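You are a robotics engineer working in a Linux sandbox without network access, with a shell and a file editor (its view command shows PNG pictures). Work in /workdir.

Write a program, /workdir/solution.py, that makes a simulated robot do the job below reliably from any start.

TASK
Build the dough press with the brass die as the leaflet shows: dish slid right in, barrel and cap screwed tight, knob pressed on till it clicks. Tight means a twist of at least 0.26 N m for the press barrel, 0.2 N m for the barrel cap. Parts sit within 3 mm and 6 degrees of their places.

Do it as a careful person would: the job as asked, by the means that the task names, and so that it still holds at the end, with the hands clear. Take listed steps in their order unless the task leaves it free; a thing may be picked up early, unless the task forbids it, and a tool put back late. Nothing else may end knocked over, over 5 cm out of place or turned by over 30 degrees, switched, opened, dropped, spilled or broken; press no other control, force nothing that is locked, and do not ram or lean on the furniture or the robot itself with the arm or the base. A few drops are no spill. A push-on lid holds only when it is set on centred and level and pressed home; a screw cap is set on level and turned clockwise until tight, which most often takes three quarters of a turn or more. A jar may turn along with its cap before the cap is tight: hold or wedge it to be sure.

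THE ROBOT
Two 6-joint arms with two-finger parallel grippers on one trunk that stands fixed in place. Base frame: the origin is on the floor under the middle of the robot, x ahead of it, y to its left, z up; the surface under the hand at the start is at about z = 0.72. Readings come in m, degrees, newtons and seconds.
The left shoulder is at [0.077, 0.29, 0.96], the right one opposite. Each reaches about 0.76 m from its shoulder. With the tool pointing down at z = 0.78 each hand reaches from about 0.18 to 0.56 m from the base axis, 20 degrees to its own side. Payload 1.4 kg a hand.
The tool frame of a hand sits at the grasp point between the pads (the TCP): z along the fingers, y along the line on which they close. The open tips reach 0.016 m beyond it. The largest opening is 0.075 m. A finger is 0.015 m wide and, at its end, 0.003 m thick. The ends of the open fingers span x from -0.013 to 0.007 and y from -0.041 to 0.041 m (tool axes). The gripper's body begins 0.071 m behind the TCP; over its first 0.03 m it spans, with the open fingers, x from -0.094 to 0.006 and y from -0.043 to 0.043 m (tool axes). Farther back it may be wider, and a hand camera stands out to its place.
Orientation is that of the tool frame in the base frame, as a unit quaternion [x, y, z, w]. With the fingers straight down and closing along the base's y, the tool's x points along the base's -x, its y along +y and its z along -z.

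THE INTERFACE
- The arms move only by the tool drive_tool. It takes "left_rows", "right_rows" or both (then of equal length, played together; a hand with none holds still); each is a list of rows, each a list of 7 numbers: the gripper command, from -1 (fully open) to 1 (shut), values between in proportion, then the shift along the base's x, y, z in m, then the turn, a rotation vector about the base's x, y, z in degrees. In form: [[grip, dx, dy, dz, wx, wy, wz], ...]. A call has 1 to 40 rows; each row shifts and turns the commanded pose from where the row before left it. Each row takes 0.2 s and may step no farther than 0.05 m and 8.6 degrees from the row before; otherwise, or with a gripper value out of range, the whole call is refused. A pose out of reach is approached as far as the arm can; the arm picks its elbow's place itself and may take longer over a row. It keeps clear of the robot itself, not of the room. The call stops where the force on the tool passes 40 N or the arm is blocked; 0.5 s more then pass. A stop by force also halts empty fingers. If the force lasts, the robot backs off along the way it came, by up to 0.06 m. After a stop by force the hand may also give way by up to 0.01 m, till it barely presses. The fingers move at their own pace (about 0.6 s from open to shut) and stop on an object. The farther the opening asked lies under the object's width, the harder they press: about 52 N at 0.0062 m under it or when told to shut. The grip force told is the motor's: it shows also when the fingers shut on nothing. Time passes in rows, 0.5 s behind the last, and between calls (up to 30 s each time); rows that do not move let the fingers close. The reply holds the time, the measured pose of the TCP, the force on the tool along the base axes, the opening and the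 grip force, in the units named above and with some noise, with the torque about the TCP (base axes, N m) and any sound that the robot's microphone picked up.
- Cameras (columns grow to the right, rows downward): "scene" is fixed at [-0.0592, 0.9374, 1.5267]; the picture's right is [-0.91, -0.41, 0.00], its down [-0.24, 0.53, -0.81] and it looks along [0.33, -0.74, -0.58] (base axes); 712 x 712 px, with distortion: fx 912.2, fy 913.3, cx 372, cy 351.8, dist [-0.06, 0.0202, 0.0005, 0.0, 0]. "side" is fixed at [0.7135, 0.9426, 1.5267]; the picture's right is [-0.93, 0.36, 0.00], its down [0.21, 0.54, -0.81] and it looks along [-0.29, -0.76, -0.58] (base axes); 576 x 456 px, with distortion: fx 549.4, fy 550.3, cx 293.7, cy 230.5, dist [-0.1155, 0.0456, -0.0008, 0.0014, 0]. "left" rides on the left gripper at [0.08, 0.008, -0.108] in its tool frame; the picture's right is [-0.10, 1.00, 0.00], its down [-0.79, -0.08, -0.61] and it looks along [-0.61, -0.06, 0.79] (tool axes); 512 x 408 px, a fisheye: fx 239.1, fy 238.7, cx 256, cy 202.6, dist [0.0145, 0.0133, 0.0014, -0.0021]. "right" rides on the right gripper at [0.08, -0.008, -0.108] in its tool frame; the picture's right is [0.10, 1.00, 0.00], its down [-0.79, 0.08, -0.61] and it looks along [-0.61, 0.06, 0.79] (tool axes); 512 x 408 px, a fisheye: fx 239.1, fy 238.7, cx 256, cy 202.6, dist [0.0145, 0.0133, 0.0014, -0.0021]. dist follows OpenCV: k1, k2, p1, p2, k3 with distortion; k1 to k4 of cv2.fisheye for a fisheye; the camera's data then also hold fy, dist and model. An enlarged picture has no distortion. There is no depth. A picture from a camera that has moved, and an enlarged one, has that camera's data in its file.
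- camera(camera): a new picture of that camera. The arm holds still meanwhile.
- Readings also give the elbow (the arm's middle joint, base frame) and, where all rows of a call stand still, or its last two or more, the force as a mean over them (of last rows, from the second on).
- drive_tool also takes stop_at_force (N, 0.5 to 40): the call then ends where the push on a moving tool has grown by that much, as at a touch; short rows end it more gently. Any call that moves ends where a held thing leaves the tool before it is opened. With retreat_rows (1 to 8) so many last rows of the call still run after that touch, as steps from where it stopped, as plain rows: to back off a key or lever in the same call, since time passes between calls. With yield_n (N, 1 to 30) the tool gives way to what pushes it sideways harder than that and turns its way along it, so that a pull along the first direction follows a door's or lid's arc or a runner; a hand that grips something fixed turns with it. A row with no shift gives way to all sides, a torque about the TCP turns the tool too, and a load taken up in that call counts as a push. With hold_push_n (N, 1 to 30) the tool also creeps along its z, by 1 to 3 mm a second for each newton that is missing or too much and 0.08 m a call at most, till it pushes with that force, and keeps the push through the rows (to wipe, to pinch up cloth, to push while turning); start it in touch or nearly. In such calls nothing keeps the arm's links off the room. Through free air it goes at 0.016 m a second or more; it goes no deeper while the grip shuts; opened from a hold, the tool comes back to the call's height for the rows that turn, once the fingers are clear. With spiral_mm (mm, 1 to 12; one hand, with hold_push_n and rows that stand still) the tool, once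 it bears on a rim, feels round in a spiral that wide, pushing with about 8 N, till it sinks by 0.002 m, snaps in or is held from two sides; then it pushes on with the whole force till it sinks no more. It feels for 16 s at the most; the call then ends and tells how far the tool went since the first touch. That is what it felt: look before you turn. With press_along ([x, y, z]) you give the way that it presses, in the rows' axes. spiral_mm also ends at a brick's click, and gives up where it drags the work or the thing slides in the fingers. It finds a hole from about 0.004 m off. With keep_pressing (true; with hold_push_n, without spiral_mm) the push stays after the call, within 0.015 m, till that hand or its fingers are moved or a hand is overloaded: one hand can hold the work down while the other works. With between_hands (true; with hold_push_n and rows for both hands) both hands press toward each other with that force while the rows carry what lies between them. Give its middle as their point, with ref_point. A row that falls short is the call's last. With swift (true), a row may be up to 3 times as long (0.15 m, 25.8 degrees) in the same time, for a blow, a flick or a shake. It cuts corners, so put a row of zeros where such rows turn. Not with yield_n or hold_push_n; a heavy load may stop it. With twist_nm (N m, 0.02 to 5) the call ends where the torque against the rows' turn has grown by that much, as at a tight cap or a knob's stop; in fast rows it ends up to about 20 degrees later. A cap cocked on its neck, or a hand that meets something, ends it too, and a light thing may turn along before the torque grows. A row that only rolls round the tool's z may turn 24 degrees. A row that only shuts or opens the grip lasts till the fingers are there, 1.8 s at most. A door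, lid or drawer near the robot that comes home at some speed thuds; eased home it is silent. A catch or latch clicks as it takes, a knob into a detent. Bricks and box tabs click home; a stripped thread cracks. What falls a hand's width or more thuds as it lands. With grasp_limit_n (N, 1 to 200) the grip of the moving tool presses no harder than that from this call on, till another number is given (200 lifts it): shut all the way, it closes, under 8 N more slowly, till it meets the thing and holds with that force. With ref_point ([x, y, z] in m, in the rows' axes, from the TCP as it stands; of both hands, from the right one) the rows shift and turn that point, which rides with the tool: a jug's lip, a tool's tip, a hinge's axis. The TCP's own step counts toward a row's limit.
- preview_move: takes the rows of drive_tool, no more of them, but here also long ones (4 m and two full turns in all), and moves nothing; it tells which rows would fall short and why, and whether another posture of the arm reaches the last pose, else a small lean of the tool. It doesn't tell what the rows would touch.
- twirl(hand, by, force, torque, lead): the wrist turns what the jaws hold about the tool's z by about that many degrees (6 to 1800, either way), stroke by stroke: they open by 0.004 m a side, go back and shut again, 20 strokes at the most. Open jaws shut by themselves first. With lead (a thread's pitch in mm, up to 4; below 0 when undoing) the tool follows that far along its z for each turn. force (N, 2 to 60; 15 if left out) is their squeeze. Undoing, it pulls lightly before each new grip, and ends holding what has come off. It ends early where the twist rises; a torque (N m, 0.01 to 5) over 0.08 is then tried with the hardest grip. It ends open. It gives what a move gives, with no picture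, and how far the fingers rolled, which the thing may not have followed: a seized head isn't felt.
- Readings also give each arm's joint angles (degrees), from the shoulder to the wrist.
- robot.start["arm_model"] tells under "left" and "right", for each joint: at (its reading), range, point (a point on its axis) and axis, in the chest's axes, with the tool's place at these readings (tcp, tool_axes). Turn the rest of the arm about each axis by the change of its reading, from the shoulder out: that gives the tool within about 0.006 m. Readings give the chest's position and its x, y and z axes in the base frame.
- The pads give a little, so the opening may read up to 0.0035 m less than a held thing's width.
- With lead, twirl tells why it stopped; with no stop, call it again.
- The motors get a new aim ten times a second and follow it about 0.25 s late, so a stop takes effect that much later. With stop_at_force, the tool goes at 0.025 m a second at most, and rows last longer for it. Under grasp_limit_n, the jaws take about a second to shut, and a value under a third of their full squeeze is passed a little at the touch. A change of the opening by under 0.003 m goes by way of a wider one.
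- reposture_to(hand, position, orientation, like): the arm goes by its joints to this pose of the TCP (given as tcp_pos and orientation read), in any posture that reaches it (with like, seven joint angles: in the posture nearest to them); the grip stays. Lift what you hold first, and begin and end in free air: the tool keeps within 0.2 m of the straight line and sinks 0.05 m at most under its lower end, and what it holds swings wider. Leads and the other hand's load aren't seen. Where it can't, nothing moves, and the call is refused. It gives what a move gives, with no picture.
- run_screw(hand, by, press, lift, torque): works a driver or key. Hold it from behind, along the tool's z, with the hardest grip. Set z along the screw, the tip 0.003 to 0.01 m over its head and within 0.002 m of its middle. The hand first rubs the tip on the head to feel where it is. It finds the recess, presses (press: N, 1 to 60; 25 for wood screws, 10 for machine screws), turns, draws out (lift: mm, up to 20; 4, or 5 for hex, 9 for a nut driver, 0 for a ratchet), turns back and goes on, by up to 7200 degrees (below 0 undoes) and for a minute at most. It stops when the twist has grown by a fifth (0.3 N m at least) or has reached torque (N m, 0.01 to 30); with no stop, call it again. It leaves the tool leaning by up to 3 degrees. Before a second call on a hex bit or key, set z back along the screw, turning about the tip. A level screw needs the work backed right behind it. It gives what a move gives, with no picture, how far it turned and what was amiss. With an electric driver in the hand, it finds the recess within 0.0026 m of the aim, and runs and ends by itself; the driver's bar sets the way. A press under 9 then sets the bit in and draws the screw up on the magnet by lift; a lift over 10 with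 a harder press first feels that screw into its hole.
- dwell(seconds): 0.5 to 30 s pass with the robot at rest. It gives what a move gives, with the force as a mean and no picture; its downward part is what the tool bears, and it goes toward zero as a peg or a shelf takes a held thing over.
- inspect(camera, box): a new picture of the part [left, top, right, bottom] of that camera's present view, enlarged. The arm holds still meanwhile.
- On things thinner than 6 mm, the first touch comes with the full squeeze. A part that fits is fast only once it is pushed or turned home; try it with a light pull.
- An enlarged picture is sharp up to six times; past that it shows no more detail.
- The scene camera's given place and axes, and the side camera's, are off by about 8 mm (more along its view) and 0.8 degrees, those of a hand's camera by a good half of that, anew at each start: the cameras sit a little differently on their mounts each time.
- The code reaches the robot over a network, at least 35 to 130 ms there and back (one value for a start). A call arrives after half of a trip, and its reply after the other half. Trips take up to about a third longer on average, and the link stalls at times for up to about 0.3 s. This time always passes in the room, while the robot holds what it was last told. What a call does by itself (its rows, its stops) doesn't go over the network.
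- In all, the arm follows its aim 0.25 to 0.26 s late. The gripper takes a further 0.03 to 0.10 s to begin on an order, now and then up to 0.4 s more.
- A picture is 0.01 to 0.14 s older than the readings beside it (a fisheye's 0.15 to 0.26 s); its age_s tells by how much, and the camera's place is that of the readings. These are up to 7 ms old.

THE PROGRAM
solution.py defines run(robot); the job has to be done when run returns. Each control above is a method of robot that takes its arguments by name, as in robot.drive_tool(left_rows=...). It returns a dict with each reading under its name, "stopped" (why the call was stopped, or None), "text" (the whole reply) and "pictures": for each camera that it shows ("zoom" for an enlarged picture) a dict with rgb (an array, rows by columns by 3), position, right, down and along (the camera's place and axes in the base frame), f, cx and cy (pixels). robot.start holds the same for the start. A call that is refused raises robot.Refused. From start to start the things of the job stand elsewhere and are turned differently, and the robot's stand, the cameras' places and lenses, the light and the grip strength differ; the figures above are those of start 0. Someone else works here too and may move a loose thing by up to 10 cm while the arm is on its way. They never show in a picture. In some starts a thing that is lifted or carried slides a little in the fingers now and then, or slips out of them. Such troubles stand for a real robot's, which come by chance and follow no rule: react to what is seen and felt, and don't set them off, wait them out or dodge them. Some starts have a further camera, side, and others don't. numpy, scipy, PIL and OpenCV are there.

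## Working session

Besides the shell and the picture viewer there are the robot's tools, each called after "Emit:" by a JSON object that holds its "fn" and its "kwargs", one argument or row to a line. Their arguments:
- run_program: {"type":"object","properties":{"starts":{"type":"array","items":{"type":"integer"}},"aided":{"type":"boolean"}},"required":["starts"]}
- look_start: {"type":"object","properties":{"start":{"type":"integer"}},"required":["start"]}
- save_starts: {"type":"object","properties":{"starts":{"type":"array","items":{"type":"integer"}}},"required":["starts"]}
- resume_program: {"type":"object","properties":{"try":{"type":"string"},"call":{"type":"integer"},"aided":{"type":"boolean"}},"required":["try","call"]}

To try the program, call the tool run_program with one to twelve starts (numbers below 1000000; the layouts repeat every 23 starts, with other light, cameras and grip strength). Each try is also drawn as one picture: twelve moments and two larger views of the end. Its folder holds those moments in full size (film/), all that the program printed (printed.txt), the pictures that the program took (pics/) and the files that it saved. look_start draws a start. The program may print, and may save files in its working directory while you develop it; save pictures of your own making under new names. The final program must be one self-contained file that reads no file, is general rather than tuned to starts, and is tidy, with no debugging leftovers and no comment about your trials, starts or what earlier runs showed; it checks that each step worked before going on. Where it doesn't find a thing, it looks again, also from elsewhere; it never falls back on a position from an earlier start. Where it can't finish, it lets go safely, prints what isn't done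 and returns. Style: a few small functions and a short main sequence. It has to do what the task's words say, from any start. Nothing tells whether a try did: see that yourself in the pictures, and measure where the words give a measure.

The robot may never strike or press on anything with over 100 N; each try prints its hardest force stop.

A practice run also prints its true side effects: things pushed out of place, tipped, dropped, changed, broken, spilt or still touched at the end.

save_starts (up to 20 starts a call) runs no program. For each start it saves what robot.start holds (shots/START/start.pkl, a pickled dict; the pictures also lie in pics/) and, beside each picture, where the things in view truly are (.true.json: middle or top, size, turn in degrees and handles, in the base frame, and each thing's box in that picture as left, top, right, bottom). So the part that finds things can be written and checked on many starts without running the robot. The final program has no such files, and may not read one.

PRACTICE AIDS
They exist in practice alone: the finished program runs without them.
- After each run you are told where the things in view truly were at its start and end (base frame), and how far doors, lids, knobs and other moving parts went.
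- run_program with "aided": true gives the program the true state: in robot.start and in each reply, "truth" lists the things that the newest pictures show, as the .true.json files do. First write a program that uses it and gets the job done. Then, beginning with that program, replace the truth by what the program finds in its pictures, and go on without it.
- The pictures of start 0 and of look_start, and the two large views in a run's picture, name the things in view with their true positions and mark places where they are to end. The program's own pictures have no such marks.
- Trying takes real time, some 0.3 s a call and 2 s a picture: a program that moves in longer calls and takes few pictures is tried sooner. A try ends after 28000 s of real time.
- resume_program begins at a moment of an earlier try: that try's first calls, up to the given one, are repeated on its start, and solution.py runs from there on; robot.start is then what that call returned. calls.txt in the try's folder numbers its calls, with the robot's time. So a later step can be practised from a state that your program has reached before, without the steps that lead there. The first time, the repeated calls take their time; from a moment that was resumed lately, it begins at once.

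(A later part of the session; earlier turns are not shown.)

```bash
cd /workdir && cat src/5_bench.py src/6_find.py
```

```text
# ---------------------------------------------------------------- the bench: where things are, and ways round them

OVERHEAD = TABLE + 0.13     # a height that clears things whose places are not known


class Bench:
    def __init__(self, robot):
        self.arms = [Arm(robot, 'left'), Arm(robot, 'right')]
        self.places = {}    # name: pose, of all that is not yet part of the press
        self.built = []
        self.floor = OVERHEAD   # the hands stay above this

    def stand(self):
        return self.places['stand']

    def on_axis(self, height):
        """The upright pose on the press's axis, so many millimetres over the table."""
        return self.stand() @ frame(UP * height * MM)

    def axis(self):
        return self.stand()[:3, 3]

    def home(self, name):
        return self.stand() @ frame(seat(name))

    def press(self, height=0):
        """The press as built so far, as one thing about a point of its axis; only fast parts lend outlines."""
        shifts = {name: seat(name) - UP * height * MM for name in ('stand', *self.built)}
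        return Thing([part + np.r_[shift, 0, 0, 0, 0] for name, shift in shifts.items() for part in THINGS[name].solids],
                     [(points + shift, colour) for name, shift in shifts.items() if name in ('stand', *SCREWED)
                      for points, colour in THINGS[name].edges])

    def measure(self, view, name, guess, doubts, reach=40):
        """Fits the press, or a part that the press may hide in places."""
        view.screens = [] if name == 'stand' else [(self.stand(), self.press().solids)]
        return view.fit(self.press() if name == 'stand' else THINGS[name], guess, doubts, reach)

    def gaps(self, poses, balls, skip=()):
        """For each tool pose (rows) the balls' gap to the table, the shelf, the robot and each thing (columns)."""
        points = np.array([apply(pose, balls[:, :3]) for pose in poses])
        edge = self.stand()[0, 3] + 0.14 if 'stand' in self.places else 0.47
        shelf = np.maximum(edge - points[..., 0], TABLE + 0.27 - points[..., 2])
        things = {**self.places, **{name: self.home(name) for name in self.built}}
        gaps = [points[..., 2] - self.floor + 0.012, shelf, distance(points, np.eye(4), ROBOT)]
        gaps += [distance(points, pose, THINGS[name].solids) for name, pose in things.items() if name not in skip]
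        return (np.array(gaps) - balls[:, 3]).min(2).T

    def risk(self, arm, poses, balls, skip=()):
        """A cost that grows as the balls come near things, or the arm near its limits."""
        slack = min(arm.slack(pose) for pose in poses)
        if slack < 0:
            return 100 - 100 * slack
        gaps = self.gaps(poses, balls, skip).min(0)
        return np.sum(((0.012 - gaps).clip(0) / 0.008) ** 3) + (max(0.03 - slack, 0) / 0.02) ** 2

    def way(self, arm, goal):
        """The lowest path to the goal that keeps clear of everything."""
        start, balls, best = arm.pose(), arm.balls(), (np.inf, None)
        ends = self.gaps([start, goal], balls)
        for height, back in product((0, 0.1, 0.14, 0.18, 0.22, 0.26, 0.3), (0, 0.06)):
            path = [start, raised(arm, start, height, back), raised(arm, goal, height, back), goal]
            poses = along(path, 0.02)
            spots = np.array([pose[:3, 3] for pose in poses])
            wanted = np.minimum(*(gaps + 0.25 * norm(spots - end[:3, 3], axis=1)[:, None]
                                  for gaps, end in zip(ends, (start, goal)))).clip(None, 0.025)
            short = max((wanted - self.gaps(poses, balls)).max(), -2 * min(arm.slack(pose) for pose in poses))
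            best = min(best, (short, path[1:]), key=lambda entry: entry[0])
            if short < 0.002:
                break
        return best[1]

    def travel(self, arm, goal):
        stopped = arm.move(*self.way(arm, goal), pace=0.03)
        if arm.load:
            arm.check_grip()
        if stopped or norm(offset(arm.pose(), goal)[:3]) > 0.04:
            raise Trouble(f'the {arm.side} hand did not get to its goal')

    def park(self, arm):
        goal = frame([0.29, 1.3 * arm.base[1], TABLE + 0.25], tool(0, 15))
        if norm(offset(arm.pose(), goal)[:3]) > 0.04:
            self.travel(arm, goal)

    def make_room(self, arm):
        self.park(self.arms[arm is self.arms[0]])

    def viewpoint(self, arm, target, swing, lean, away):
        """A safe tool pose, leaning about as asked, whose camera sees the target over the fingertips."""
        def pose(lean):
            rotation = tool(arm.bearing(target) + swing, lean)
            return frame(target[:3, 3] - rotation @ (away * unit(np.array([-0.3, 0, 1])) + arm.mount[:3, 3]), rotation)

        return pose(min(range(-10, 61, 5), key=lambda trial: ((trial - lean) / 20) ** 2
                        + self.risk(arm, [pose(trial)], hand_balls(OPEN))))


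def raised(arm, pose, height, back):
    """The pose lifted to a height over the table, and drawn towards the shoulder till it is within reach."""
    inward = unit((arm.base - pose[:3, 3]) * [1, 1, 0])
    pose = shifted(pose, UP * max(TABLE + height - pose[2, 3], 0) + inward * back)
    for _ in range(8):
        if arm.slack(pose) > 0 or norm((pose[:3, 3] - arm.base)[:2]) < 0.3:
            break
        pose = shifted(pose, inward * 0.012)
    return pose


# ---------------------------------------------------------------- choosing grips

SLIDE = 0.035   # how far the dish is slid between the rails


def gripping(name, place, yaw, lean):
    """The tool pose that grips a part standing at the place."""
    thing, rotation = THINGS[name], tool(yaw, lean)
    behind = spin(yaw)[:, 0] * (7 if thing.tip > 20 else 3.5) * MM
    return frame(place[:3, 3] + UP * thing.tip * MM - behind - rotation @ PAD, rotation)


def drawn_back(pose, length):
    return shifted(pose, unit(UP - pose[:3, 2]) * length)


def plan_round(bench, name):
    """The arm, its pose in the part's frame, and the turn between gripping and fitting a round part."""
    thing, place, plans = THINGS[name], bench.places[name], []
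    both = np.vstack([hand_balls(open_for(name)), hand_balls(thing.width * MM)[:16]])
    narrow = hand_balls((thing.width + 8) * MM)
    for arm, lean in product(bench.arms, range(20, 61, 5)):
        def pick_cost(yaw):
            pose = gripping(name, place, yaw, lean)
            return bench.risk(arm, [drawn_back(pose, back) for back in (0, 0.025, 0.05)], both, [name])

        def fit_cost(yaw):
            poses = [gripping(name, bench.on_axis(height), yaw, lean) for height in (thing.seat, thing.rim + 30)]
            return bench.risk(arm, poses, narrow, [name])

        costs, yaws = zip(*(min((cost(arm.bearing(spot) + swing) + (swing / 70) ** 2, arm.bearing(spot) + swing)
                                for swing in range(-80, 81, 10))
                            for cost, spot in ((pick_cost, place), (fit_cost, bench.stand()))))
        grasp = inv(place) @ gripping(name, place, yaws[0], lean)
        plans.append((sum(costs) + (lean / 30) ** 2, arm, grasp, yaws[1] - yaws[0]))
    return cheapest(plans, name)


def plan_dish(bench):
    """The arm, its pose in the dish's frame, and the dish's way from beside the stand to between the rails."""
    place, home, plans = bench.places['dish'], bench.home('dish'), []
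    walls = [((side * 36.3, y), facing) for side in (-1, 1) for y in (-44, -30) for facing in (90, -90)]
    walls += [((x, -61.3), facing) for x in (-15, 0, 15) for facing in (0, 180)]
    for arm, ((x, y), facing), lean in product(bench.arms, walls, range(5, 46, 5)):
        grasp = gripping('dish', frame([x * MM, y * MM, 0]), facing, lean)
        slide = [home @ frame([0, -back, 0]) @ grasp for back in (0, SLIDE / 2, SLIDE)]
        cost = bench.risk(arm, slide, hand_balls(0.012), ['dish']) + ((lean - 20) / 30) ** 2
        if cost > 100:
            continue
        loaded = np.vstack([hand_balls(0.003), np.pad(apply(inv(grasp), skin('dish')), ((0, 0), (0, 1)))])
        entries = [(side, -back, 0.022) for side, back in ((0, 0.095), (0.088, SLIDE), (-0.088, SLIDE))]
        entering, entry = min((bench.risk(arm, [home @ frame(spot) @ grasp for spot in (entry, (0, -SLIDE, 0.022))],
                                          loaded, ['dish']) + 3 * abs(entry[0]), entry) for entry in entries)
        for flip in (frame(), frame(rotation=spin(180))):
            poses = [drawn_back(place @ flip @ grasp, back) for back in (0, 0.05)]
            plans.append((cost + entering + bench.risk(arm, poses, hand_balls(0.025), ['dish']),
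                          arm, flip @ grasp, (flip, entry)))
    return cheapest(plans, 'dish')


def plan_strokes(bench, arm, name):
    """The lean, and the widest run of yaws, in which the hand can go round a part on the press."""
    plans, balls, middle = [], hand_balls((THINGS[name].width + 16) * MM), arm.bearing(bench.stand())
    for lean in range(20, 61, 5):
        yaws = middle + np.arange(50, -51, -10)
        risks = [bench.risk(arm, [gripping(name, bench.home(name), yaw, lean)], balls, [name]) for yaw in yaws]
        plans += [(max(risks[first:last + 1]) + (lean / 30) ** 2 + 20 / (last - first), lean, yaws[first], yaws[last])
                  for last in range(len(yaws)) for first in range(last - 1)]
    return cheapest(plans, name)


def cheapest(plans, name):
    cost, *plan = min(plans, key=lambda plan: plan[0], default=[np.inf])
    if cost > 60:
        raise Trouble(f'no hand can get at the {name}')
    return plan


# ---------------------------------------------------------------- finding things

FOUND = 0.45    # the share of its outlines at which a thing counts as seen where it is expected,
SURE = 0.55     # and where it is not
LOOK_ALIKE = ('knob', 'noodle die')
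LOOKOUTS = [(0.47, 0.03), (0.45, 0.22), (0.44, -0.22), (0.55, 0.3), (0.52, -0.33), (0.36, 0.1), (0.36, -0.1),
            (0.58, 0.12), (0.56, -0.12), (0.36, 0.38), (0.36, -0.38)]


def doubt(level, upward, degrees, yaw=None):
    return [level * MM, level * MM, upward * MM, *np.radians([degrees, degrees, degrees if yaw is None else yaw])]


def bulk(name, pose):
    return apply(pose, skin(name))


def upright(pose):
    return frame(pose[:3, 3], spin(heading(pose[:3, 0])))


def candidates(view, name, middle):
    """The spots round the middle that best show the thing's colours, the best first."""
    span = np.arange(-0.27, 0.27, 0.003)
    spots = middle + np.array(list(product(span, span, (0, 0.012) if name == 'gasket' else (0,))))
    scores = 1 - norm(spots - middle, axis=1)
    for points, colour in THINGS[name].patches:
        scores = scores * view.shows(spots[:, None] + points, colour)
        spots, scores = spots[scores > 0.06], scores[scores > 0.06]
    while len(spots):
        best = spots[scores.argmax()]
        yield best
        apart = norm(spots - best, axis=1) > 0.04
        spots, scores = spots[apart], scores[apart]


def standing(name):
    """The doubt about the pose of a thing that stands on the table."""
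    return doubt(8, 2.5, 0.5, 8 if len(THINGS[name].yaws) > 1 else 0.1)


def locate(bench, arm, name):
    """Measures a loose thing afresh; forgets its place if it is no longer there."""
    place = bench.places.pop(name)
    pose, share = bench.measure(arm.look(bulk(name, place), 0.02), name, place, standing(name), 50)
    if share < FOUND:
        raise Trouble(f'the {name} is not where it was')
    bench.places[name] = upright(pose)


def rest_under(view, gasket):
    """The rest's pose: the turn in which its bars show the sharpest edges."""
    def sharpness(rest):
        bars = np.array([[(x, y, 12) for y in range(-30, 31, 2)] for x in (-17, -9, 9, 17)]) * MM
        sides = [sample(view.rgb, view.project(apply(rest, bars + [x * MM, 0, 0]))) for x in (-0.9, 0.9)]
        return np.nan_to_num(norm(sides[0] - sides[1], axis=-1)).clip(0, 25).sum()

    return max((frame(gasket[:3, 3] - 0.012 * UP, spin(yaw)) for yaw in range(0, 180, 2)), key=sharpness)


def identify(bench, view, name, spot, rough):
    """What stands at a likely spot: the share of it that is seen, its name and its pose."""
    doubts = doubt(25, 25, 3.5, 10) if rough else standing(name)
    fits = [(*bench.measure(view, other, frame(spot, spin(yaw)), doubts, 60), other)
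            for other in (LOOK_ALIKE if name in LOOK_ALIKE else [name]) for yaw in THINGS[other].yaws]
    pose, share, name = max(fits, key=lambda fit: fit[1])
    return share, name, frame([*pose[:2, 3], spot[2]], spin(heading(pose[:3, 0])))


def survey(bench, arm, middle, names):
    """Looks at the table round the middle, and closely at whatever seems to be one of the named things."""
    bench.make_room(arm)
    arm.opening = 0.004
    bench.travel(arm, bench.viewpoint(arm, frame(middle), 0, 20, 0.4))
    whole = arm.look()
    for name in names:
        free = (spot for spot in candidates(whole, name, middle)
                if all(distance(spot + 0.005 * UP, pose, THINGS[other].solids) > 0.01
                       for other, pose in bench.places.items() if other != 'rest'))
        for spot in islice(free, 2):
            if name in bench.places:
                break
            around = np.vstack([bulk(name, frame(spot, spin(yaw))) for yaw in THINGS[name].yaws])
            view = whole if name == 'leaflet' else arm.look(around, 0.02)
            share, found, pose = identify(bench, view, name, spot, not arm.calibrated)
            if share > SURE and found not in bench.places:
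                bench.places[found] = pose
                if found == 'gasket' and spot[2] > TABLE:
                    bench.places['rest'] = rest_under(view, pose)


def search(bench, needed, also=()):
    """Surveys from one lookout after another till the needed things are found."""
    for x, y in LOOKOUTS:
        missing = [name for name in needed if name not in bench.places]
        if missing:
            bench.floor = OVERHEAD
            survey(bench, bench.arms[y < 0], np.array([x, y, TABLE]), [*missing, *also])
    for name in needed:
        if name not in bench.places:
            raise Trouble(f'the {name} cannot be found')


def search_press(bench, name):
    """Looks whether a part whose place is not known lies on the press."""
    guess = shifted(bench.home(name), UP * (THINGS[name].rest - THINGS[name].seat) * MM)
    arm = min(bench.arms, key=lambda arm: norm(arm.base - bench.axis()))
    bench.make_room(arm)
    arm.opening = OPEN
    bench.travel(arm, bench.viewpoint(arm, guess, 0, 25, 0.28))
    view = arm.look(bulk(name, guess), 0.03)
    pose, share = bench.measure(view, name, guess, doubt(5, 5, 4, 4 if name == 'dish' else 0.1), 80)
    if share > SURE:
        bench.places[name] = upright(pose)


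def see_press(bench, view, height, doubts):
    """Corrects the stand's place from a view of the press at about that height."""
    origin, view.screens = bench.on_axis(height), []
    pose, share = view.fit(bench.press(height), origin, doubts)
    if share < FOUND - 0.1:
        del bench.places['stand']
        raise Trouble('the press is not where it was')
    bench.places['stand'] = upright(pose) @ frame(-UP * height * MM)


# ---------------------------------------------------------------- calibration

def solve_errors(bench, stand_sights, finger_sights):
    """Finds both arms' errors, and the stand's place, that explain all sights; returns the worst miss."""
    first, lift = bench.stand(), frame(UP * 0.06)
    tips = np.array([PAD + [0, side * OPEN / 2, 0] for side in (-1, 1)])

    def unpack(values):
        errors = USUAL_ERRORS + values[3:].reshape(2, -1) * ERROR_SPREAD
        return dict(zip(bench.arms, errors)), nudged(first, np.r_[values[:2] * 0.1, 0, 0, 0, values[2]])

    def misses(values):
        errors, stand = unpack(values)
        rows = [offset(arm.actual(read, errors[arm]) @ arm.eye(errors[arm]) @ seen @ lift, stand @ lift)
                / doubt(1, 1, 0.3) for arm, read, seen in stand_sights]
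        rows += [(apply(arm.eye(errors[arm]) @ seen, tips) - tips).ravel() / (0.4 * MM) for arm, seen in finger_sights]
        return np.concatenate([*rows, values])

    result = least_squares(misses, np.zeros(3 + 2 * len(USUAL_ERRORS)), method='lm', max_nfev=150)
    errors, bench.places['stand'] = unpack(result.x)
    for arm in bench.arms:
        arm.errors = errors[arm]
    return abs(result.fun).max()


def calibrate(bench):
    """Has each hand look at the stand from several sides, and at its own fingertips."""
    stand_sights, finger_sights, worst = [], [], np.inf
    views = (0, 12, 0.34), (40, 25, 0.33), (0, 40, 0.35), (-40, 25, 0.32), (0, 10, 0.28), (20, 20, 0.38), (-20, 30, 0.38)
    for arm in bench.arms:
        bench.make_room(arm)
        arm.opening = OPEN
        for swing, lean, away in views:
            bench.travel(arm, bench.viewpoint(arm, bench.on_axis(30), swing, lean, away))
            if sum(sight[0] is arm for sight in finger_sights) < 2:
                tips = fingertips(float(arm.sense('finger_gap')))
                view = arm.look(apply(arm.pose(), np.vstack([points for points, _ in tips.edges])), 0.012, fingers=True)
                pose, share = view.fit(tips, arm.pose(), doubt(5, 5, 0.5), 50)
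                if share > FOUND:
                    finger_sights.append((arm, inv(view.pose) @ pose))
            view = arm.look(bulk('stand', bench.stand()), 0.02)
            pose, share = view.fit(THINGS['stand'], bench.stand(), doubt(20, 20, 3.5, 6), 80)
            if share > FOUND:
                stand_sights.append((arm, arm.read(), inv(view.pose) @ pose))
                worst = solve_errors(bench, stand_sights, finger_sights)
            if sum(sight[0] is arm for sight in stand_sights) == 5:
                break
        else:
            worst = np.inf
        if worst > 4:
            del bench.places['stand']
            raise Trouble(f'the {arm.side} arm could not be calibrated')
        arm.calibrated = True
```

```bash
cd /workdir && cat src/7_steps.py
```

```text
# ---------------------------------------------------------------- the steps

# Where a part is tried on the press, one after the other: millimetres ahead of the hand and across.
TRIES = [(0, 0), (0, 0), (-1, 0), (1, 0), (0, 1), (0, -1), (-2, 0), (2, 0), (-1.5, 1.5), (1.5, -1.5), (-1.5, -1.5),
         (1.5, 1.5), (-3, 0), (3, 0)]


def take(bench, arm, name, grasp):
    """Grips a part with the tool at grasp in the part's frame."""
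    planned = bench.places[name]
    bench.make_room(arm)
    arm.opening = open_for(name)
    bench.travel(arm, drawn_back(planned @ grasp, 0.05))
    for back in (0.015, 0):
        locate(bench, arm, name)
        if norm(offset(bench.places[name], planned)[:3]) > 0.015:
            raise Trouble(f'the {name} has been moved')
        goal = drawn_back(bench.places[name] @ grasp, back)
        arm.move(goal, pace=0.008)
        arm.settle(goal)
    arm.source = bench.places.pop(name)
    arm.grip(name, inv(arm.pose()) @ arm.source)


def let_go(arm):
    arm.spread(arm.opening + 0.014)
    arm.move(drawn_back(arm.pose(), 0.015), drawn_back(arm.pose(), 0.05), pace=0.008)


def line_up(bench, arm, height, doubts):
    """Measures the held part, and the press under it, in one picture."""
    name, held = arm.load, arm.held()
    lower_end = skin(name)[skin(name)[:, 2] < 0.03]
    view = arm.look(np.vstack([apply(held, lower_end), apply(bench.on_axis(height), lathe((30, 0)))]), 0.006)
    pose, share = bench.measure(view, name, held, doubt(4, 4, 4, 4 if name == 'dish' else 0.1))
    if share < FOUND:
        raise Trouble(f'the {name} does not sit in the fingers as it should')
    arm.hold = inv(arm.pose()) @ pose
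    for part in THINGS[name].solids:
        view.cover(apply(pose, surface(part)))
    see_press(bench, view, height, doubts)


def over(arm, spot, height, by=0):
    """The tool pose that holds the part upright, so many millimetres over a spot, and turned by so many degrees."""
    rotation = spin(by) @ arm.held()[:3, :3]
    return frame(spot + UP * height * MM, turn(np.cross(rotation[:, 2], UP)) @ rotation) @ inv(arm.hold)


def held_height(arm, spot):
    return (arm.held()[2, 3] - spot[2]) / MM


def lower(arm, spot, floor):
    """Lowers the held part in short steps till it meets something, then eases off; tells its height."""
    aim = height = held_height(arm, spot)
    strain = 0
    while aim > floor - 6 and height < aim + 4:
        aim -= 3
        arm.move(over(arm, spot, aim), pace=0.004)
        height = held_height(arm, spot)
        strain += height - aim
    arm.lift((strain - 2) * MM)
    arm.check_grip()
    return height


def put_on(bench, arm, by):
    """Sets the held part on the press; where it catches, it is lifted and tried a little to the side."""
    name, thing = arm.load, THINGS[arm.load]
    sight = {'cap': 184, 'knob': 190}.get(name, thing.rim)
    bench.travel(arm, over(arm, bench.axis(), thing.rim + 30, by))
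    line_up(bench, arm, sight, doubt(6, 3, 1, 4))
    arm.move(over(arm, bench.axis(), thing.rim + 5), pace=0.006)
    arm.settle(over(arm, bench.axis(), thing.rim + 5))
    line_up(bench, arm, sight, doubt(1, 1, 1, 2))
    height = thing.rim + 1
    for ahead, across in TRIES:
        spot = bench.axis() + spin(heading(-arm.pose()[:3, 0])) @ [ahead * MM, across * MM, 0]
        arm.settle(over(arm, spot, height + 3), 0.6 * MM)
        height = lower(arm, spot, thing.rest)
        if height < thing.rest + thing.play:
            return
    arm.move(over(arm, bench.axis(), thing.rim + 10), pace=0.004)
    raise Trouble(f'the {name} does not go into its place')


def slide_dish(bench, arm, flip, entry):
    def carrying(*spot):
        return bench.home('dish') @ frame(spot) @ inv(arm.hold)

    arm.hold = arm.hold @ flip
    bench.travel(arm, carrying(*entry))
    line_up(bench, arm, 12, doubt(6, 3, 1, 4))
    arm.move(carrying(0, -SLIDE, 0.022))
    for aside in (0, 0, 2 * MM, -2 * MM):
        arm.settle(carrying(0, -SLIDE, 0.014))
        line_up(bench, arm, 12, doubt(2, 2, 1, 2))
        arm.settle(carrying(aside, -SLIDE, 0.012), 0.6 * MM)
        if lower(arm, apply(bench.home('dish'), np.array([aside, -SLIDE, 0])), 3) < 4:
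            break
    else:
        arm.move(carrying(0, -SLIDE, 0.022), carrying(*entry))
        raise Trouble('the dish does not go between the rails')
    arm.move(carrying(0, 0.002, 0), pace=0.004)
    arm.settle(carrying(0, 0.002, 0), tries=3)
    arm.check_grip()


def stroke(arm, axis, degrees, **options):
    """Turns the hand clockwise round an upright axis."""
    start = arm.pose()
    turns = np.linspace(0, -degrees, int(np.ceil(degrees / 5)) + 1)
    return arm.follow([swung(start, axis, spin(angle)) for angle in turns], **options)


def is_tight(arm, axis):
    """Goes on by a few degrees at a time; tells whether the twist grows to well over what is asked."""
    for count in range(10):
        stroke(arm, axis, 2.5)
        twist = arm.sense('wrist_torque')[2]
        if twist > 0.5 or (twist < 0.15 and count > 2):
            break
    return twist > 0.5


def screw(bench, arm, name):
    """Turns the held part clockwise, stroke by stroke, till it is tight."""
    thing, (lean, first, last) = THINGS[name], plan_strokes(bench, arm, name)
    height = min(held_height(arm, bench.axis()), thing.rest)
    for _ in range(1600 // int(first - last)):
        left = (heading(-arm.pose()[:3, 0]) - last + 180) % 360 - 180
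        if left > 5 and stroke(arm, bench.axis(), left, twist_nm=0.25) and is_tight(arm, bench.axis()):
            return
        height = max(height - max(left, 0) / 180, thing.seat)
        arm.spread((thing.width + 16) * MM)
        poses = [gripping(name, bench.on_axis(height), yaw, lean) for yaw in np.linspace(last, first, 7)]
        arm.move(*poses)
        arm.settle(poses[-1], tries=2)
        arm.grip(name, inv(arm.pose()) @ bench.on_axis(height))
    let_go(arm)
    raise Trouble(f'the {name} does not come tight')


def press_knob(bench, arm):
    """Presses harder and harder, keeping the knob upright on the axis, till it clicks."""
    strain, clicked = 0, False
    while strain < 80 and not clicked:
        aim = held_height(arm, bench.axis()) - 6
        arm.move(over(arm, bench.axis(), aim), pace=0.004)
        strain += held_height(arm, bench.axis()) - aim
        clicked = 'click' in arm.state['text']
    arm.lift(strain * MM)
    if not clicked:
        let_go(arm)
        raise Trouble('the knob does not click')


def check_home(bench, arm, name):
    """Looks whether a part that has been let go sits in its place."""
    home = bench.home(name)
    view = arm.look(bulk(name, home), 0.012)
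    pose, share = bench.measure(view, name, home, doubt(2, 2, 2, 2 if name == 'dish' else 0.1), 20)
    miss = offset(pose, home)
    if share < FOUND or norm(miss[:3]) > 2.5 * MM or np.degrees(norm(miss[3:])) > 4:
        raise Trouble(f'the {name} does not sit in its place')


def is_on(bench, arm):
    """Whether the part that has just been gripped lies in its place already, if only loosely."""
    x, y, z = apply(inv(bench.stand()), arm.source[:3, 3]) / MM
    return arm.load != 'dish' and np.hypot(x, y) < 4 and z < THINGS[arm.load].rest + THINGS[arm.load].play


def fit_part(bench, name):
    search(bench, ['stand'])
    if name not in bench.places:
        search_press(bench, name)
    search(bench, [name])
    bench.floor = TABLE
    arm, grasp, plan = plan_dish(bench) if name == 'dish' else plan_round(bench, name)
    take(bench, arm, name, grasp)
    if not is_on(bench, arm):
        arm.lift(0.025)
        arm.check_grip()
        slide_dish(bench, arm, *plan) if name == 'dish' else put_on(bench, arm, plan)
    if name in SCREWED:
        screw(bench, arm, name)
    if name == 'knob':
        press_knob(bench, arm)
    let_go(arm)
    check_home(bench, arm, name)
    bench.built.append(name)


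def prepare(bench):
    search(bench, ['stand'])
    if not all(arm.calibrated for arm in bench.arms):
        calibrate(bench)
    search(bench, PARTS, ['noodle die', 'leaflet'])


# ---------------------------------------------------------------- when a step has not worked

def set_down(bench, arm):
    """Stands the held part on a free spot of the table, near where it was taken from."""
    name, balls = arm.load, arm.balls() + [0, 0, 0, 0.01]
    back = heading(arm.source[:3, 0]) - heading(arm.held()[:3, 0])
    span = np.arange(-0.15, 0.16, 0.05)
    choices = product([np.r_[arm.source[:2, 3] + shift, TABLE] for shift in product(span, span)], (0, back))
    spot, by = min(choices, key=lambda choice: bench.risk(arm, [over(arm, choice[0], 20, choice[1])], balls)
                   + 20 * norm(choice[0] - arm.source[:3, 3]))
    bench.travel(arm, over(arm, spot, 25, by))
    lower(arm, spot, -4)
    bench.places[name] = upright(arm.held())
    let_go(arm)


def clear_hands(bench):
    """Leaves both hands empty and above the things."""
    for arm in bench.arms:
        try:
            if arm.load:
                set_down(bench, arm)
        except Trouble:
            if arm.load:
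                lower(arm, np.r_[arm.held()[:2, 3], TABLE], -4)
                let_go(arm)
        if arm.pose()[2, 3] < TABLE + 0.2:
            arm.move(raised(arm, drawn_back(arm.pose(), 0.03), 0.2, 0))


def attempt(bench, step, *arguments):
    """Does a step; where it goes wrong, frees the hands and begins it afresh."""
    for tries_left in range(4, -1, -1):
        try:
            return step(bench, *arguments)
        except Trouble:
            clear_hands(bench)
            if not tries_left:
                raise


def run(robot):
    bench = Bench(robot)
    try:
        attempt(bench, prepare)
        for name in PARTS:
            attempt(bench, fit_part, name)
        for arm in bench.arms:
            bench.park(arm)
    except Trouble as trouble:
        print(f'Stopped: {trouble}. Not fitted: {", ".join(PARTS[len(bench.built):]) or "none"}.')
```

```bash
cd /workdir && cat dev/dbg.py dev/e8.py dev/load.py dev/sq.py dev/bad.py dev/ed.py build.sh
```

```text
# ======== debugging wrapper (development only)
import pickle, sys, time, traceback
np.set_printoptions(precision=2, suppress=True, linewidth=220)
LOG = open('log.txt', 'w'); REC = []; TRUTH = {}; COUNT = [0]; CLOCK = [0]
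NAMES={'press stand':'stand','catch dish':'dish','stick die':'die','noodle die':'noodle die','press gasket':'gasket','gasket rest':'rest','press barrel':'barrel','press plunger':'plunger','barrel cap':'cap','palm knob':'knob','leaflet':'leaflet'}
def log(*a): print(*a, file=LOG, flush=True)
def mmdeg(v): return np.r_[v[:3]*1e3, np.degrees(v[3:])]
def true_places():
    out={}
    for n,t in TRUTH.items():
        T=frame([*t['centre'][:2],t['foot_top_z'][0]],spin(t['yaw'])); out[n]=T@frame([0,-.0965,0],spin(90)) if n=='leaflet' else T@frame([0,.005,0]) if n=='stand' else T
    return out
def note_truth(r):
    for t in r.get('truth') or []:
        if t['name'] in NAMES:
            n=NAMES[t['name']]; o=TRUTH.get(n); held=BENCH[0] is not None and n in [a.load for a in BENCH[0].arms]
            if o and not held and not o.get('held') and (norm(np.subtract(o['centre'],t['centre']))>.0025 or abs(o['tilt']-t['tilt'])>3 or n=='stand' and abs(o['yaw']-t['yaw'])>1): log('   MOVED',n,o['centre'],o['yaw'],'@',o['call'],'->',t['centre'],t['yaw'],'tilt',t['tilt'],'@',COUNT[0])
            TRUTH[n]=dict(t,call=COUNT[0],held=held)
def say_truth(*names):
    for n in names:
        t=TRUTH.get(n)
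        if t: log('   TRUE',n,t['centre'],'yaw',t['yaw'],'tilt',t['tilt'],t['foot_top_z'],'@',t['call'],{k:v for k,v in t.items() if k not in('name','centre','yaw','tilt','foot_top_z','call','box','size','held')})
class Spy:
    def __init__(s,robot): s._r=robot; s.start=robot.start; s.Refused=robot.Refused; note_truth(robot.start)
    def __getattr__(s,name):
        def call(**k):
            r=getattr(s._r,name)(**k); COUNT[0]+=1; note_truth(r)
            if 'time' in r:
                CLOCK[0]=r['time']
                h=k.get('hand') or ('left' if 'left_rows' in k else 'right'); rows=k.get(h+'_rows',[])
                extra=[l for l in r['text'].split('\n') if not l.startswith(('left_','right_','time','chest','truth','left joints','right joints')) and l.strip()]
                log(f"#{COUNT[0]} {r['time']} {h[0]} n{len(rows)}",{a:(np.round(b,3).tolist() if not isinstance(b,str) else b) for a,b in k.items() if 'rows' not in a} or '','p',np.round(np.array(r[h+'_tcp_pos'])*1e3,1).tolist(),'F',r[h+'_contact_force'],'T',r[h+'_wrist_torque'],'gap %.1f'%(r[h+'_finger_gap']*1e3),r[h+'_grasp_force'],'STOP '+str(r['stopped']) if r['stopped'] else '',' '.join(extra)[:400])
            return r
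        return call
_init=View.__init__
def _spy_init(s,picture,pose,wood):
    _init(s,picture,pose,wood); s.rec=dict(pic={k:v for k,v in picture.items() if k!='rgb'},jpg=cv2.imencode('.png',picture['rgb'])[1],pose=pose,wood=wood,call=COUNT[0],fits=[],truth={k:dict(v) for k,v in TRUTH.items()},tag=TAG[0]); REC.append(s.rec)
View.__init__=_spy_init
TAG=['']
def tag(t): TAG[0]=t; log('==',t)
_fit=View.fit
def _spy_fit(s,thing,guess,doubt,*a,**k):
    out=_fit(s,thing,guess,doubt,*a,**k); name=next((n for n,t in THINGS.items() if t is thing),'press' if thing.solids else 'tips')
    s.rec['fits'].append(dict(name=name,thing=(thing.solids,thing.edges),guess=guess,doubt=doubt,out=out,args=a,clear=np.packbits(s.clear>0)))
    tp=true_places().get(name); e=''
    if tp is not None and 'stand' in BENCH[0].places: e='err '+str(((out[0]-tp)[:3,3]-(BENCH[0].stand()-true_places()['stand'])[:3,3]).round(4)*1e3)
    log(f'   pic {len(REC)-1} fit {name} share {out[1]:.2f} moved',mmdeg(offset(out[0],guess)).round(1),'at',(out[0][:3,3]*1e3).round(1),e); return out
View.fit=_spy_fit
BENCH=[None]
_binit=Bench.__init__
def _spy_binit(s,r): _binit(s,r); BENCH[0]=s
Bench.__init__=_spy_binit
def _wrap(n):
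    f=globals().get(n)
    if f is None: return
    def g(*a,**k):
        what=[x for x in a if isinstance(x,(str,list,tuple)) and len(str(x))<30]; old=TAG[0]; tag(n+' '+' '.join(map(str,what)) if what else n)
        try:
            r=f(*a,**k)
            if n.startswith('plan_'): log('   ->',[x.side if isinstance(x,Arm) else (x if not isinstance(x,np.ndarray) else 'lean %.0f yaw %.0f'%(np.degrees(np.arccos(-x[2,2])),heading(-x[:3,0]))) for x in r][:3] if n!='plan_dish' else (r[0].side,r[1][:3,3],r[2][1]))
            if n in('put_on','slide_dish','screw','press_knob','check_home'): say_truth(*[x for x in ('stand',BENCH[0].arms[0].load or BENCH[0].arms[1].load or a[-1]) if isinstance(x,str)])
            return r
        except Trouble as t:
            pass
            raise
        finally: TAG[0]=old
    globals()[n]=g
for _n in 'survey search_press calibrate take put_on slide_dish screw press_knob check_home plan_round plan_dish plan_strokes let_go clear_hands set_down'.split(): _wrap(_n)
_hh=held_height
def held_height(a,s):
    h=_hh(a,s); log('   height %.1f lateral'%h,((a.held()[:2,3]-s[:2])*1e3).round(1)); return h
_cheap=cheapest
def cheapest(plans,name):
    log('   cost',name,round(min([p[0] for p in plans]+[999]),1)); return _cheap(plans,name)
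_solve=solve_errors
def solve_errors(*a):
    w=_solve(*a); log('   worst %.1f'%w); return w
def _tinit(s,m): Exception.__init__(s,m); log('TROUBLE',m)
Trouble.__init__=_tinit
_lower=lower
def lower(a,spot,floor):
    h=_lower(a,spot,floor); log('   LOWERED %.1f'%h); return h
_fitpart=fit_part
def fit_part(bench,name):
    _fitpart(bench,name); checkpoint(bench,name)
_prep=prepare
def prepare(bench):
    _prep(bench); T=true_places()
    if 'stand' in T: log('found',' '.join(n[:3]+str(mmdeg(offset(p,bench.stand()@inv(T['stand'])@T[n]))[[0,1,5] if n in('dish','leaflet','rest') else [0,1]].round().astype(int)) for n,p in bench.places.items() if n in T and n!='stand'))
    checkpoint(bench,'prep')
_run=run
def checkpoint(bench,name):
    pickle.dump(dict(arms=[{k:v for k,v in vars(a).items() if k not in('robot','state')} for a in bench.arms],bench={k:v for k,v in vars(bench).items() if k!='arms'},count=COUNT[0],truth=TRUTH),open(f'state_{name}.pkl','wb')); log('CHECKPOINT',name,'call',COUNT[0])
def restore(robot,path):
    D=pickle.load(open(path,'rb')); bench=Bench.__new__(Bench); vars(bench).update(D['bench']); bench.arms=[]; COUNT[0]=D['count']; TRUTH.update(D['truth'])
    for d in D['arms']:
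        a=Arm.__new__(Arm); vars(a).update(d); a.robot=robot; a.state=robot.start; bench.arms.append(a)
    BENCH[0]=bench
    return bench
def finish():
    pickle.dump(REC,open('rec.pkl','wb')); log('END calls',COUNT[0],'cpu',round(time.process_time()))
def guarded(f):
    def run(robot):
        try: f(Spy(robot))
        except Exception:
            log(traceback.format_exc()); print(traceback.format_exc()[-300:])
        finish()
    return run
_put_on=put_on; _screw=screw; FLAG=[0]
def put_on(bench,arm,by):
    name=arm.load
    try: _put_on(bench,arm,by)
    except Trouble as t:
        if name not in('cap','knob') or 'does not go' not in str(t): raise
        for dx in (-1,-2,0,-1):
            spot=bench.axis()+spin(heading(-arm.pose()[:3,0]))@[dx*MM,0,0]; arm.settle(over(arm,spot,held_height(arm,spot)+3))
            if lower(arm,spot,THINGS[name].rest)<200 or name=='knob': break
        arm.drive([STILL]*5,hold_push_n=8,press_along=[0,0,-1],spiral_mm=3); held_height(arm,bench.axis())
    arm.look(bulk(name,arm.held())); say_truth(name); checkpoint(bench,name+'on')
def screw(bench,arm,name):
    _screw(bench,arm,name)
    if name=='cap' and FLAG[0]:
        log('STRIP TEST')
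        for _ in range(12): stroke(arm,bench.axis(),2.5)
        arm.look(bulk(name,arm.held())); say_truth(name,'stand','barrel')
@guarded
def run(robot):
    FLAG[0]=int(robot.start['left_tcp_pos'][0]*1e4)%3==0; log('keys',list(robot.start)); _run(robot)
import pickle,sys,glob,os
sys.path.insert(0,'/workdir/dev')
from mont import mont
for _f in sorted(glob.glob('/workdir/src/[1-9]_*.py')): exec(compile(open(_f).read(),_f,'exec'))
np.set_printoptions(precision=2,suppress=True,linewidth=200)
def fake(k):
    class R: start=pickle.load(open(f'/workdir/shots/{k}/start.pkl','rb'))
    return R
def draw(view,thing,T,im=None):
    im=view.lens['rgb'][...,::-1].copy() if im is None else im
    for c,_,u,n in view.outlines(thing,T,6):
        m,s=view.find_edges(c,u,n,3); ok=(abs(((m-u)*n).sum(1))<1)&(s>.06)
        for p,o in zip(u,ok):
            if np.abs(p).max()<5000: cv2.circle(im,(int(round(p[0]*16)),int(round(p[1]*16))),14,(0,255,0) if o else (255,0,255),-1,cv2.LINE_AA,4)
    return im
def load_rec(run):
    return pickle.load(open((glob.glob(f'/workdir/runs/{run}/rec.pkl')+glob.glob(f'/workdir/runs/{run}*/rec.pkl'))[0],'rb'))
def view_of(r): return View(dict(r['pic'],rgb=cv2.imdecode(r['jpg'],1)),r['pose'],r['wood'])
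def mmdeg(v): return np.r_[v[:3]*1e3, np.degrees(v[3:])]
NAMES={'press stand':'stand','catch dish':'dish','stick die':'die','noodle die':'noodle die','press gasket':'gasket','gasket rest':'rest','press barrel':'barrel','press plunger':'plunger','barrel cap':'cap','palm knob':'knob','leaflet':'leaflet'}
def true_places(items):
    out={}
    for t in items:
        if t['name'] in NAMES:
            T=frame([*t['centre'][:2],t['foot_top_z'][0]],spin(t['yaw']))
            out[NAMES[t['name']]]=T@frame([0,-.0965,0],spin(90)) if t['name']=='leaflet' else T@frame([0,.005,0]) if t['name']=='press stand' else T
    return out
def layout(k):
    import json
    items=[]
    for f in glob.glob(f'/workdir/shots/{k}/pics/*.true.json'): items+=json.load(open(f))['things']
    return true_places(items)
ORDER=['dish','die','gasket','barrel','plunger','cap','knob']
import sys,re
# sq.py run [from-text[@n] [max lines]] [-v]
a=sys.argv[1:]; verbose='-v' in a; a=[x for x in a if x!='-v']
out=[]
for l in open(f'/workdir/runs/{a[0]}/log.txt'):
    l=l.rstrip()
    m=re.match(r'\s+TRUE (\w+) \[(.*?)\] yaw (\S+) tilt (\S+) \[(.*?)\]',l)
    if m: out[-1]+=f" |{m[1][:3]} {[round(float(x)*1e3) for x in m[2].split(',')]} y{float(m[3]):.0f} t{m[4]}".replace(', ',','); continue
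    if l.startswith('#'):
        if not verbose and not re.search('STOP|heard|push|spiral|reach',l): continue
        l=re.sub(r'\.\d(?=[,\]] ?[-\dF])','',l,count=3).replace(', ',',').replace("'",'').replace(',press_along: [0,0,-1]','').replace('the commanded pose is now the measured one','').replace('stopped in ','')[:190]
        l=re.sub(r'^(#\d+) \S+',r'\1',l)
    l=re.sub(r'(?<=\S) +',' ',l).replace('[ ','[').replace(' ]',']').replace(' fit ',' ').replace(' share ',' ').replace('np.float64',''); l=re.sub(r' at \[.*?\]','',l).strip()
    l=re.sub(r'(\d)\.(?=[ \]])',r'\1',l); l=re.sub(r'-0(?=[ \]])','0',l); l=re.sub(r'(\.\d\d)\d+',r'\1',l)
    if l.startswith('height'):
        if verbose: out[-1]+=' h'+l[7:].replace(' lateral ','')
    elif l.startswith(('cost','->','worst','LOWERED')) and out: out[-1]+='; '+l.replace('LOWERED ','L')
    elif l.startswith('MOVED') and not verbose: pass
    else: out.append(l)
i=0
if len(a)>1:
    for key in a[1].split('>'):
        i=next((k for k,l in enumerate(out) if k>i and key in l),i)
print('\n'.join(out[i:i+(int(a[2]) if len(a)>2 else 60)]))
# bad.py out cols size run:idx ...   (or list: bad.py list RUNPREFIX threshold)
exec(open('/workdir/dev/load.py').read())
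if sys.argv[1]=='list':
    for d in sorted(glob.glob(f'/workdir/runs/{sys.argv[2]}*')):
        R=load_rec(os.path.basename(d)); print(d.split('start')[1],' '.join(f"{i}:{f['name'][:3]}{f['out'][1]*100:.0f}" for i,r in enumerate(R) for f in r['fits'] if not r['tag'].startswith(('survey','calib')) and f['out'][1]<float(sys.argv[3])))
    sys.exit()
ims=[];lab=[];C={}
for a in sys.argv[5:]:
    k,i=a.split(':'); R=C.setdefault(k,None) or load_rec(f'{sys.argv[4]}_start{k}'); C[k]=R; r=R[int(i)]
    v=view_of(r); im=v.lens['rgb'][...,::-1].copy()
    for f in r['fits']:
        v.clear=np.unpackbits(f['clear'])[:v.clear.size].reshape(v.clear.shape).astype(np.float32); draw(v,Thing(*f['thing']),f['out'][0],im)
    ims.append(im); lab.append(f"{a} #{r['call']} {r['tag'][:10]} "+' '.join(f"{f['name'][:3]} {f['out'][1]:.2f}" for f in r['fits']))
mont(ims,sys.argv[1],int(sys.argv[2]),int(sys.argv[3]),lab)
def edit(p,*pairs):
    p='/workdir/'+p; s=open(p).read()
    for a,b in pairs:
        assert s.count(a)==1,(s.count(a),a)
        s=s.replace(a,b)
    open(p,'w').write(s)
def between(p,a,b,new):
    p='/workdir/'+p; s=open(p).read(); i=s.index(a); j=s.index(b,i) if b else len(s)
    open(p,'w').write(s[:i]+new+s[j:])
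#!/bin/bash
# ./build.sh            -> final program;  ./build.sh dev/exp.py -> with debugging wrapper and that experiment
cd /workdir
if [ -z "$1" ]; then cat src/[1-9]_*.py > solution.py; else cat src/[1-9]_*.py dev/dbg.py "$@" > solution.py; fi
python3 -m py_compile solution.py && wc -l solution.py
```

```bash
cd /workdir && ls runs/016_start4 && python3 dev/sq.py 016_start4 "CHECKPOINT prep" 110
```

```text
calls.txt
film
film.png
log.txt
pics
printed.txt
rec.pkl
solution.py
state_dish.pkl
state_prep.pkl
CHECKPOINT prep call 49
== plan_dish; cost dish 1.6; -> ('right', array([0.03, -0.06, 0.03]), (0, -0.09, 0.02))
== take dish
pic 31 dish 0.62 moved [3.1 -6.1 0.4 -0.1 0 2.5] err [8.7 0 0.4]
pic 32 dish 0.78 moved [1 -3.2 0.5 0 0.3 -2.5] err [9.8 -3.1 0.9]
== slide_dish (0, -0.09, 0.02)
pic 33 dish 0.77 moved [2.4 -2.3 -0.6 0.1 0.6 0.4] err [-0.8 -2.1 4.8]
pic 33 press 0.90 moved [-1.7 5 0.5 0.2 0.1 0.3]
pic 34 dish 0.62 moved [-1.7 -5.2 -2.5 6.3 0.2 -1.6] err [1.4 -11.9 -1.3]
pic 34 press 0.68 moved [0.5 -3.6 0.6 0.4 0.3 -0.1]; L10.0
pic 35 dish 0.57 moved [0.5 -3.2 0.8 -0.8 -0.3 -0.1] err [0.7 -11.2 3.7]
pic 35 press 0.73 moved [-0.7 1.2 0.6 0.2 0.1 0.2]; L8.3
pic 36 dish 0.56 moved [0.2 -1.6 0.6 -0.3 0 0.1] err [0.8 -13.7 3.3]
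pic 36 press 0.59 moved [1.3 1.1 -1.3 -1 0.2 0.4]; L10.0
pic 37 dish 0.55 moved [0.1 -1.8 0.6 -0.3 0.1 0.3] err [-0.4 -15.5 5.6]
pic 37 press 0.73 moved [-1.1 -0.3 1.1 -0.3 0 0]; L9.1
TROUBLE the dish does not go between the rails
== clear_hands
== set_down; L2.4
== let_go
== plan_dish; cost dish 0.0; -> ('right', array([0 , -0.06, 0.03]), (0, -0.09, 0.02))
== take dish
pic 38 dish 0.62 moved [-2.2 12.6 -4.1 -0.3 0.2 0.7] err [7.1 -0.4 -3.3]
pic 39 dish 0.61 moved [-0.5 0.7 0 -0.1 0.1 -0.3] err [6.6 0.3 -3.4]
== slide_dish (0, -0.09, 0.02)
pic 40 dish 0.61 moved [0.9 -1.5 -0.5 -0.8 -1.1 -1.6] err [0.6 -6.3 -1.5]
pic 40 press 0.70 moved [0.3 -2.2 -0.8 0.4 0.3 -0.6]
pic 41 dish 0.59 moved [-0.8 -0.2 0.5 0.1 0 -0.1] err [0 -1.7 1.8]
pic 41 press 0.75 moved [0.9 -0.1 0.7 0.3 0.2 -0.2]; L-1.6 |sta [560,-30,762] y-90 t0 |dis [546,-30,742] y-89 t1
== let_go
== check_home dish
pic 42 dish 0.77 moved [-1.3 0.1 -0.2 -0.1 -0.4 1] err [0.3 -0.6 -0.2] |sta [560,-30,762] y-90 t0 |dis [546,-30,741] y-89 t0
CHECKPOINT dish call 167
== plan_round die; cost die 3.2; -> ['right', 'lean 30 yaw 44', (-14.76)]
== take die
pic 43 die 0.93 moved [-1.9 1.4 2.8 0.5 0 0] err [-6.3 -1.6 1.4]
pic 44 die 0.98 moved [0.3 -0.5 0.6 0.5 0.1 0] err [-6 -2.1 2]
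== put_on
pic 45 die 0.89 moved [0.6 0.6 -0.3 0.4 -0.1 0] err [0.9 -1.1 1.1]
pic 45 press 0.85 moved [1.8 -1.1 -0.5 0 -0.1 -0.4]
pic 46 die 0.88 moved [-0.2 -0.1 0.2 0 0 0] err [-1.1 -0.3 1]
pic 46 press 0.88 moved [-0.5 0 0.7 0.2 -0.4 0.1]; L84.2; L84.4; L84.1; L84.7; L84.8; L84.6; L84.9; L84.6; L84.3; L84.5; L84.6; L84.9; L84.3; L84.8
TROUBLE the die does not go into its place
== clear_hands
== set_down; L3.8
== let_go
== plan_round die; cost die 3.2; -> ['right', 'lean 35 yaw 58', (-15.07)]
== take die
pic 47 die 0.91 moved [0.9 -0.3 -0.9 0.5 0 0] err [-6.3 -2.4 1.8]
pic 48 die 0.92 moved [-0.2 -0.2 0 0.4 0 0] err [-6.5 -2.7 1.9]
== put_on
pic 49 die 0.35 moved [0.7 0.9 -0.6 -2 3 0] err [-0.2 -0.3 -1.8]
TROUBLE the die does not sit in the fingers as it should
== clear_hands
== set_down; L2.9
== let_go
== plan_round die; cost die 3.2; -> ['right', 'lean 35 yaw 73', (-14.92)]
== take die
pic 50 die 0.93 moved [1.4 -0.5 -0.1 0.5 0 0] err [-5.9 -2.9 1.6]
pic 51 die 0.91 moved [-0.7 0.6 0.6 0.5 0 0] err [-6.5 -2.3 2.3]
== put_on
pic 52 die 0.37 moved [0 -0.3 -2.1 -2 3.2 0] err [-0.1 -0.3 -1.7]
TROUBLE the die does not sit in the fingers as it should
== clear_hands
== set_down; L4.0
== let_go
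== plan_round die; cost die 3.2; -> ['right', 'lean 35 yaw 88', (-14.93)]
== take die
pic 53 die 0.95 moved [0.7 -1.7 -1.6 0.5 0 0] err [-6.4 -2.8 1.3]
pic 54 die 0.93 moved [-0.2 0.7 0.8 0.5 -0.1 0] err [-6.6 -2.1 2.1]
== put_on
pic 55 die 0.35 moved [0.5 0.8 -3.2 -1.9 2.9 0] err [0.7 -0.1 -2.1]
TROUBLE the die does not sit in the fingers as it should
== clear_hands
== set_down; L4.7
== let_go
== plan_round die; cost die 3.2; -> ['right', 'lean 35 yaw 103', (-14.85)]
== take die
pic 56 die 0.95 moved [0.6 -1.5 -1.6 0.5 0 0] err [-6.5 -1.8 1.6]
pic 57 die 0.95 moved [-0.5 0.7 0.5 0.6 0 0] err [-7 -1.2 2.2]
== put_on
pic 58 die 0.38 moved [0.3 0.1 -0.1 -2 3 0] err [-0.4 -1.2 -1.1]
TROUBLE the die does not sit in the fingers as it should
== clear_hands
== set_down; L2.0
== let_go
END calls 427 cpu 25
```

```bash
cd /workdir && python3 dev/sq.py 016_start4 "pic 45 die" 30 -v | cut -c1-200; python3 dev/bad.py /tmp/a.png 3 480 016 4:33 4:34 4:37 4:46 4:49 4:55
```

```text
pic 45 die 0.89 moved [0.6 0.6 -0.3 0.4 -0.1 0] err [0.9 -1.1 1.1]
pic 45 press 0.85 moved [1.8 -1.1 -0.5 0 -0.1 -0.4]
#182 r n8 p [562,-40,822] F [-2.2,-0.2,-1.5] T [0.0,0.0,0.01] gap 39.0 22.6
#183 r n3 p [562,-41,822] F [-1.7,-0.1,-0.5] T [0.01,0.0,0.04] gap 39.0 22.2
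#184 r n3 p [563,-41,822] F [-1.8,-0.8,-1.2] T [0.04,-0.01,-0.01] gap 39.0 22.4
#185 r n3 p [563,-41,821] F [1.0,0.7,-1.5] T [0.02,0.03,-0.03] gap 39.0 22.3
#186 r n3 p [563,-41,821] F [2.4,0.3,-0.7] T [0.02,0.01,-0.02] gap 39.0 22.7
pic 46 die 0.88 moved [-0.2 -0.1 0.2 0 0 0] err [-1.1 -0.3 1]
pic 46 press 0.88 moved [-0.5 0 0.7 0.2 -0.4 0.1]
#188 r n3 p [562,-42,821] F [1.2,1.3,-2.2] T [0.02,-0.02,0.0] gap 39.0 22.9
#189 r n3 p [562,-42,822] F [1.1,0.2,-1.0] T [0.0,0.02,0.03] gap 39.0 23.0
#190 r n3 p [562,-41,822] F [0.6,0.6,-0.4] T [-0.03,0.0,0.0] gap 39.0 22.2 h88.9[0.2 -0.2]
#191 r n3 p [562,-41,820] F [1.5,0.2,-2.1] T [-0.02,0.05,-0.02] gap 39.0 22.2 h86.8[-0.5 -0.3]
#192 r n4 p [563,-41,818] F [0.6,0.9,-1.0] T [0.0,-0.01,0.02] gap 39.0 22.4 h84.9[0.5 -0.1]
#193 r n4 p [563,-41,818] F [-2.1,-0.4,-0.9] T [0.01,0.05,-0.02] gap 39.0 23.6 h84.2[0.4 0.4]
#194 r n3 p [562,-41,820] F [-1.6,-0.9,-1.0] T [0.0,0.01,-0.01] gap 39.0 22.6; L84.2
#195 r n3 p [562,-41,820] F [-0.8,-0.4,-1.7] T [0.02,0.02,-0.01] gap 39.0 22.6
#196 r n3 p [563,-41,822] F [0.9,0.6,-0.3] T [0.04,0.01,0.03] gap 39.0 22.7
#197 r n3 p [562,-41,819] F [0.6,0.3,-1.2] T [0.01,-0.01,0.01] gap 39.0 22.8
#198 r n3 p [562,-42,818] F [1.6,0.6,-0.1] T [0.0,0.02,0.01] gap 39.0 22.7 h84.8[-0.1 -0.4]
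#199 r n3 p [562,-42,818] F [1.5,1.1,1.2] T [0.01,0.04,0.01] gap 39.0 22.4 h84.4[-0.2 -0.4]
#200 r n4 p [562,-41,818] F [0.3,1.1,2.1] T [-0.01,0.06,0.05] gap 39.0 22.5 h84.4[-0.4 0]
#201 r n3 p [562,-41,818] F [-1.5,-1.2,-1.4] T [-0.04,-0.02,0.04] gap 39.0 22.8; L84.4
#202 r n3 p [562,-41,822] F [-1.4,-1.1,-0.3] T [0.02,0.0,0.01] gap 39.0 22.3
#203 r n3 p [562,-42,821] F [0.4,0.9,-0.8] T [-0.03,0.02,0.03] gap 39.0 22.4 h87.4[0.2 -0.1]
#204 r n3 p [562,-41,818] F [1.0,0.9,0.3] T [0.04,0.02,0.03] gap 39.0 22.7 h84.5[0.4 0.8]
#205 r n3 p [562,-41,818] F [1.7,1.3,1.7] T [0.05,0.01,0.05] gap 39.0 22.3 h84.3[0.5 0.4]
#206 r n4 p [562,-41,818] F [-1.0,-1.3,1.0] T [0.04,0.04,0.03] gap 39.0 22.1 h84.1[0.8 0.6]
#207 r n3 p [562,-41,818] F [-1.3,-0.9,-1.5] T [0.03,0.0,0.0] gap 39.0 22.5; L84.1
#208 r n3 p [562,-41,818] F [-1.9,-1.0,-0.6] T [0.01,-0.01,0.03] gap 39.0 22.4
```

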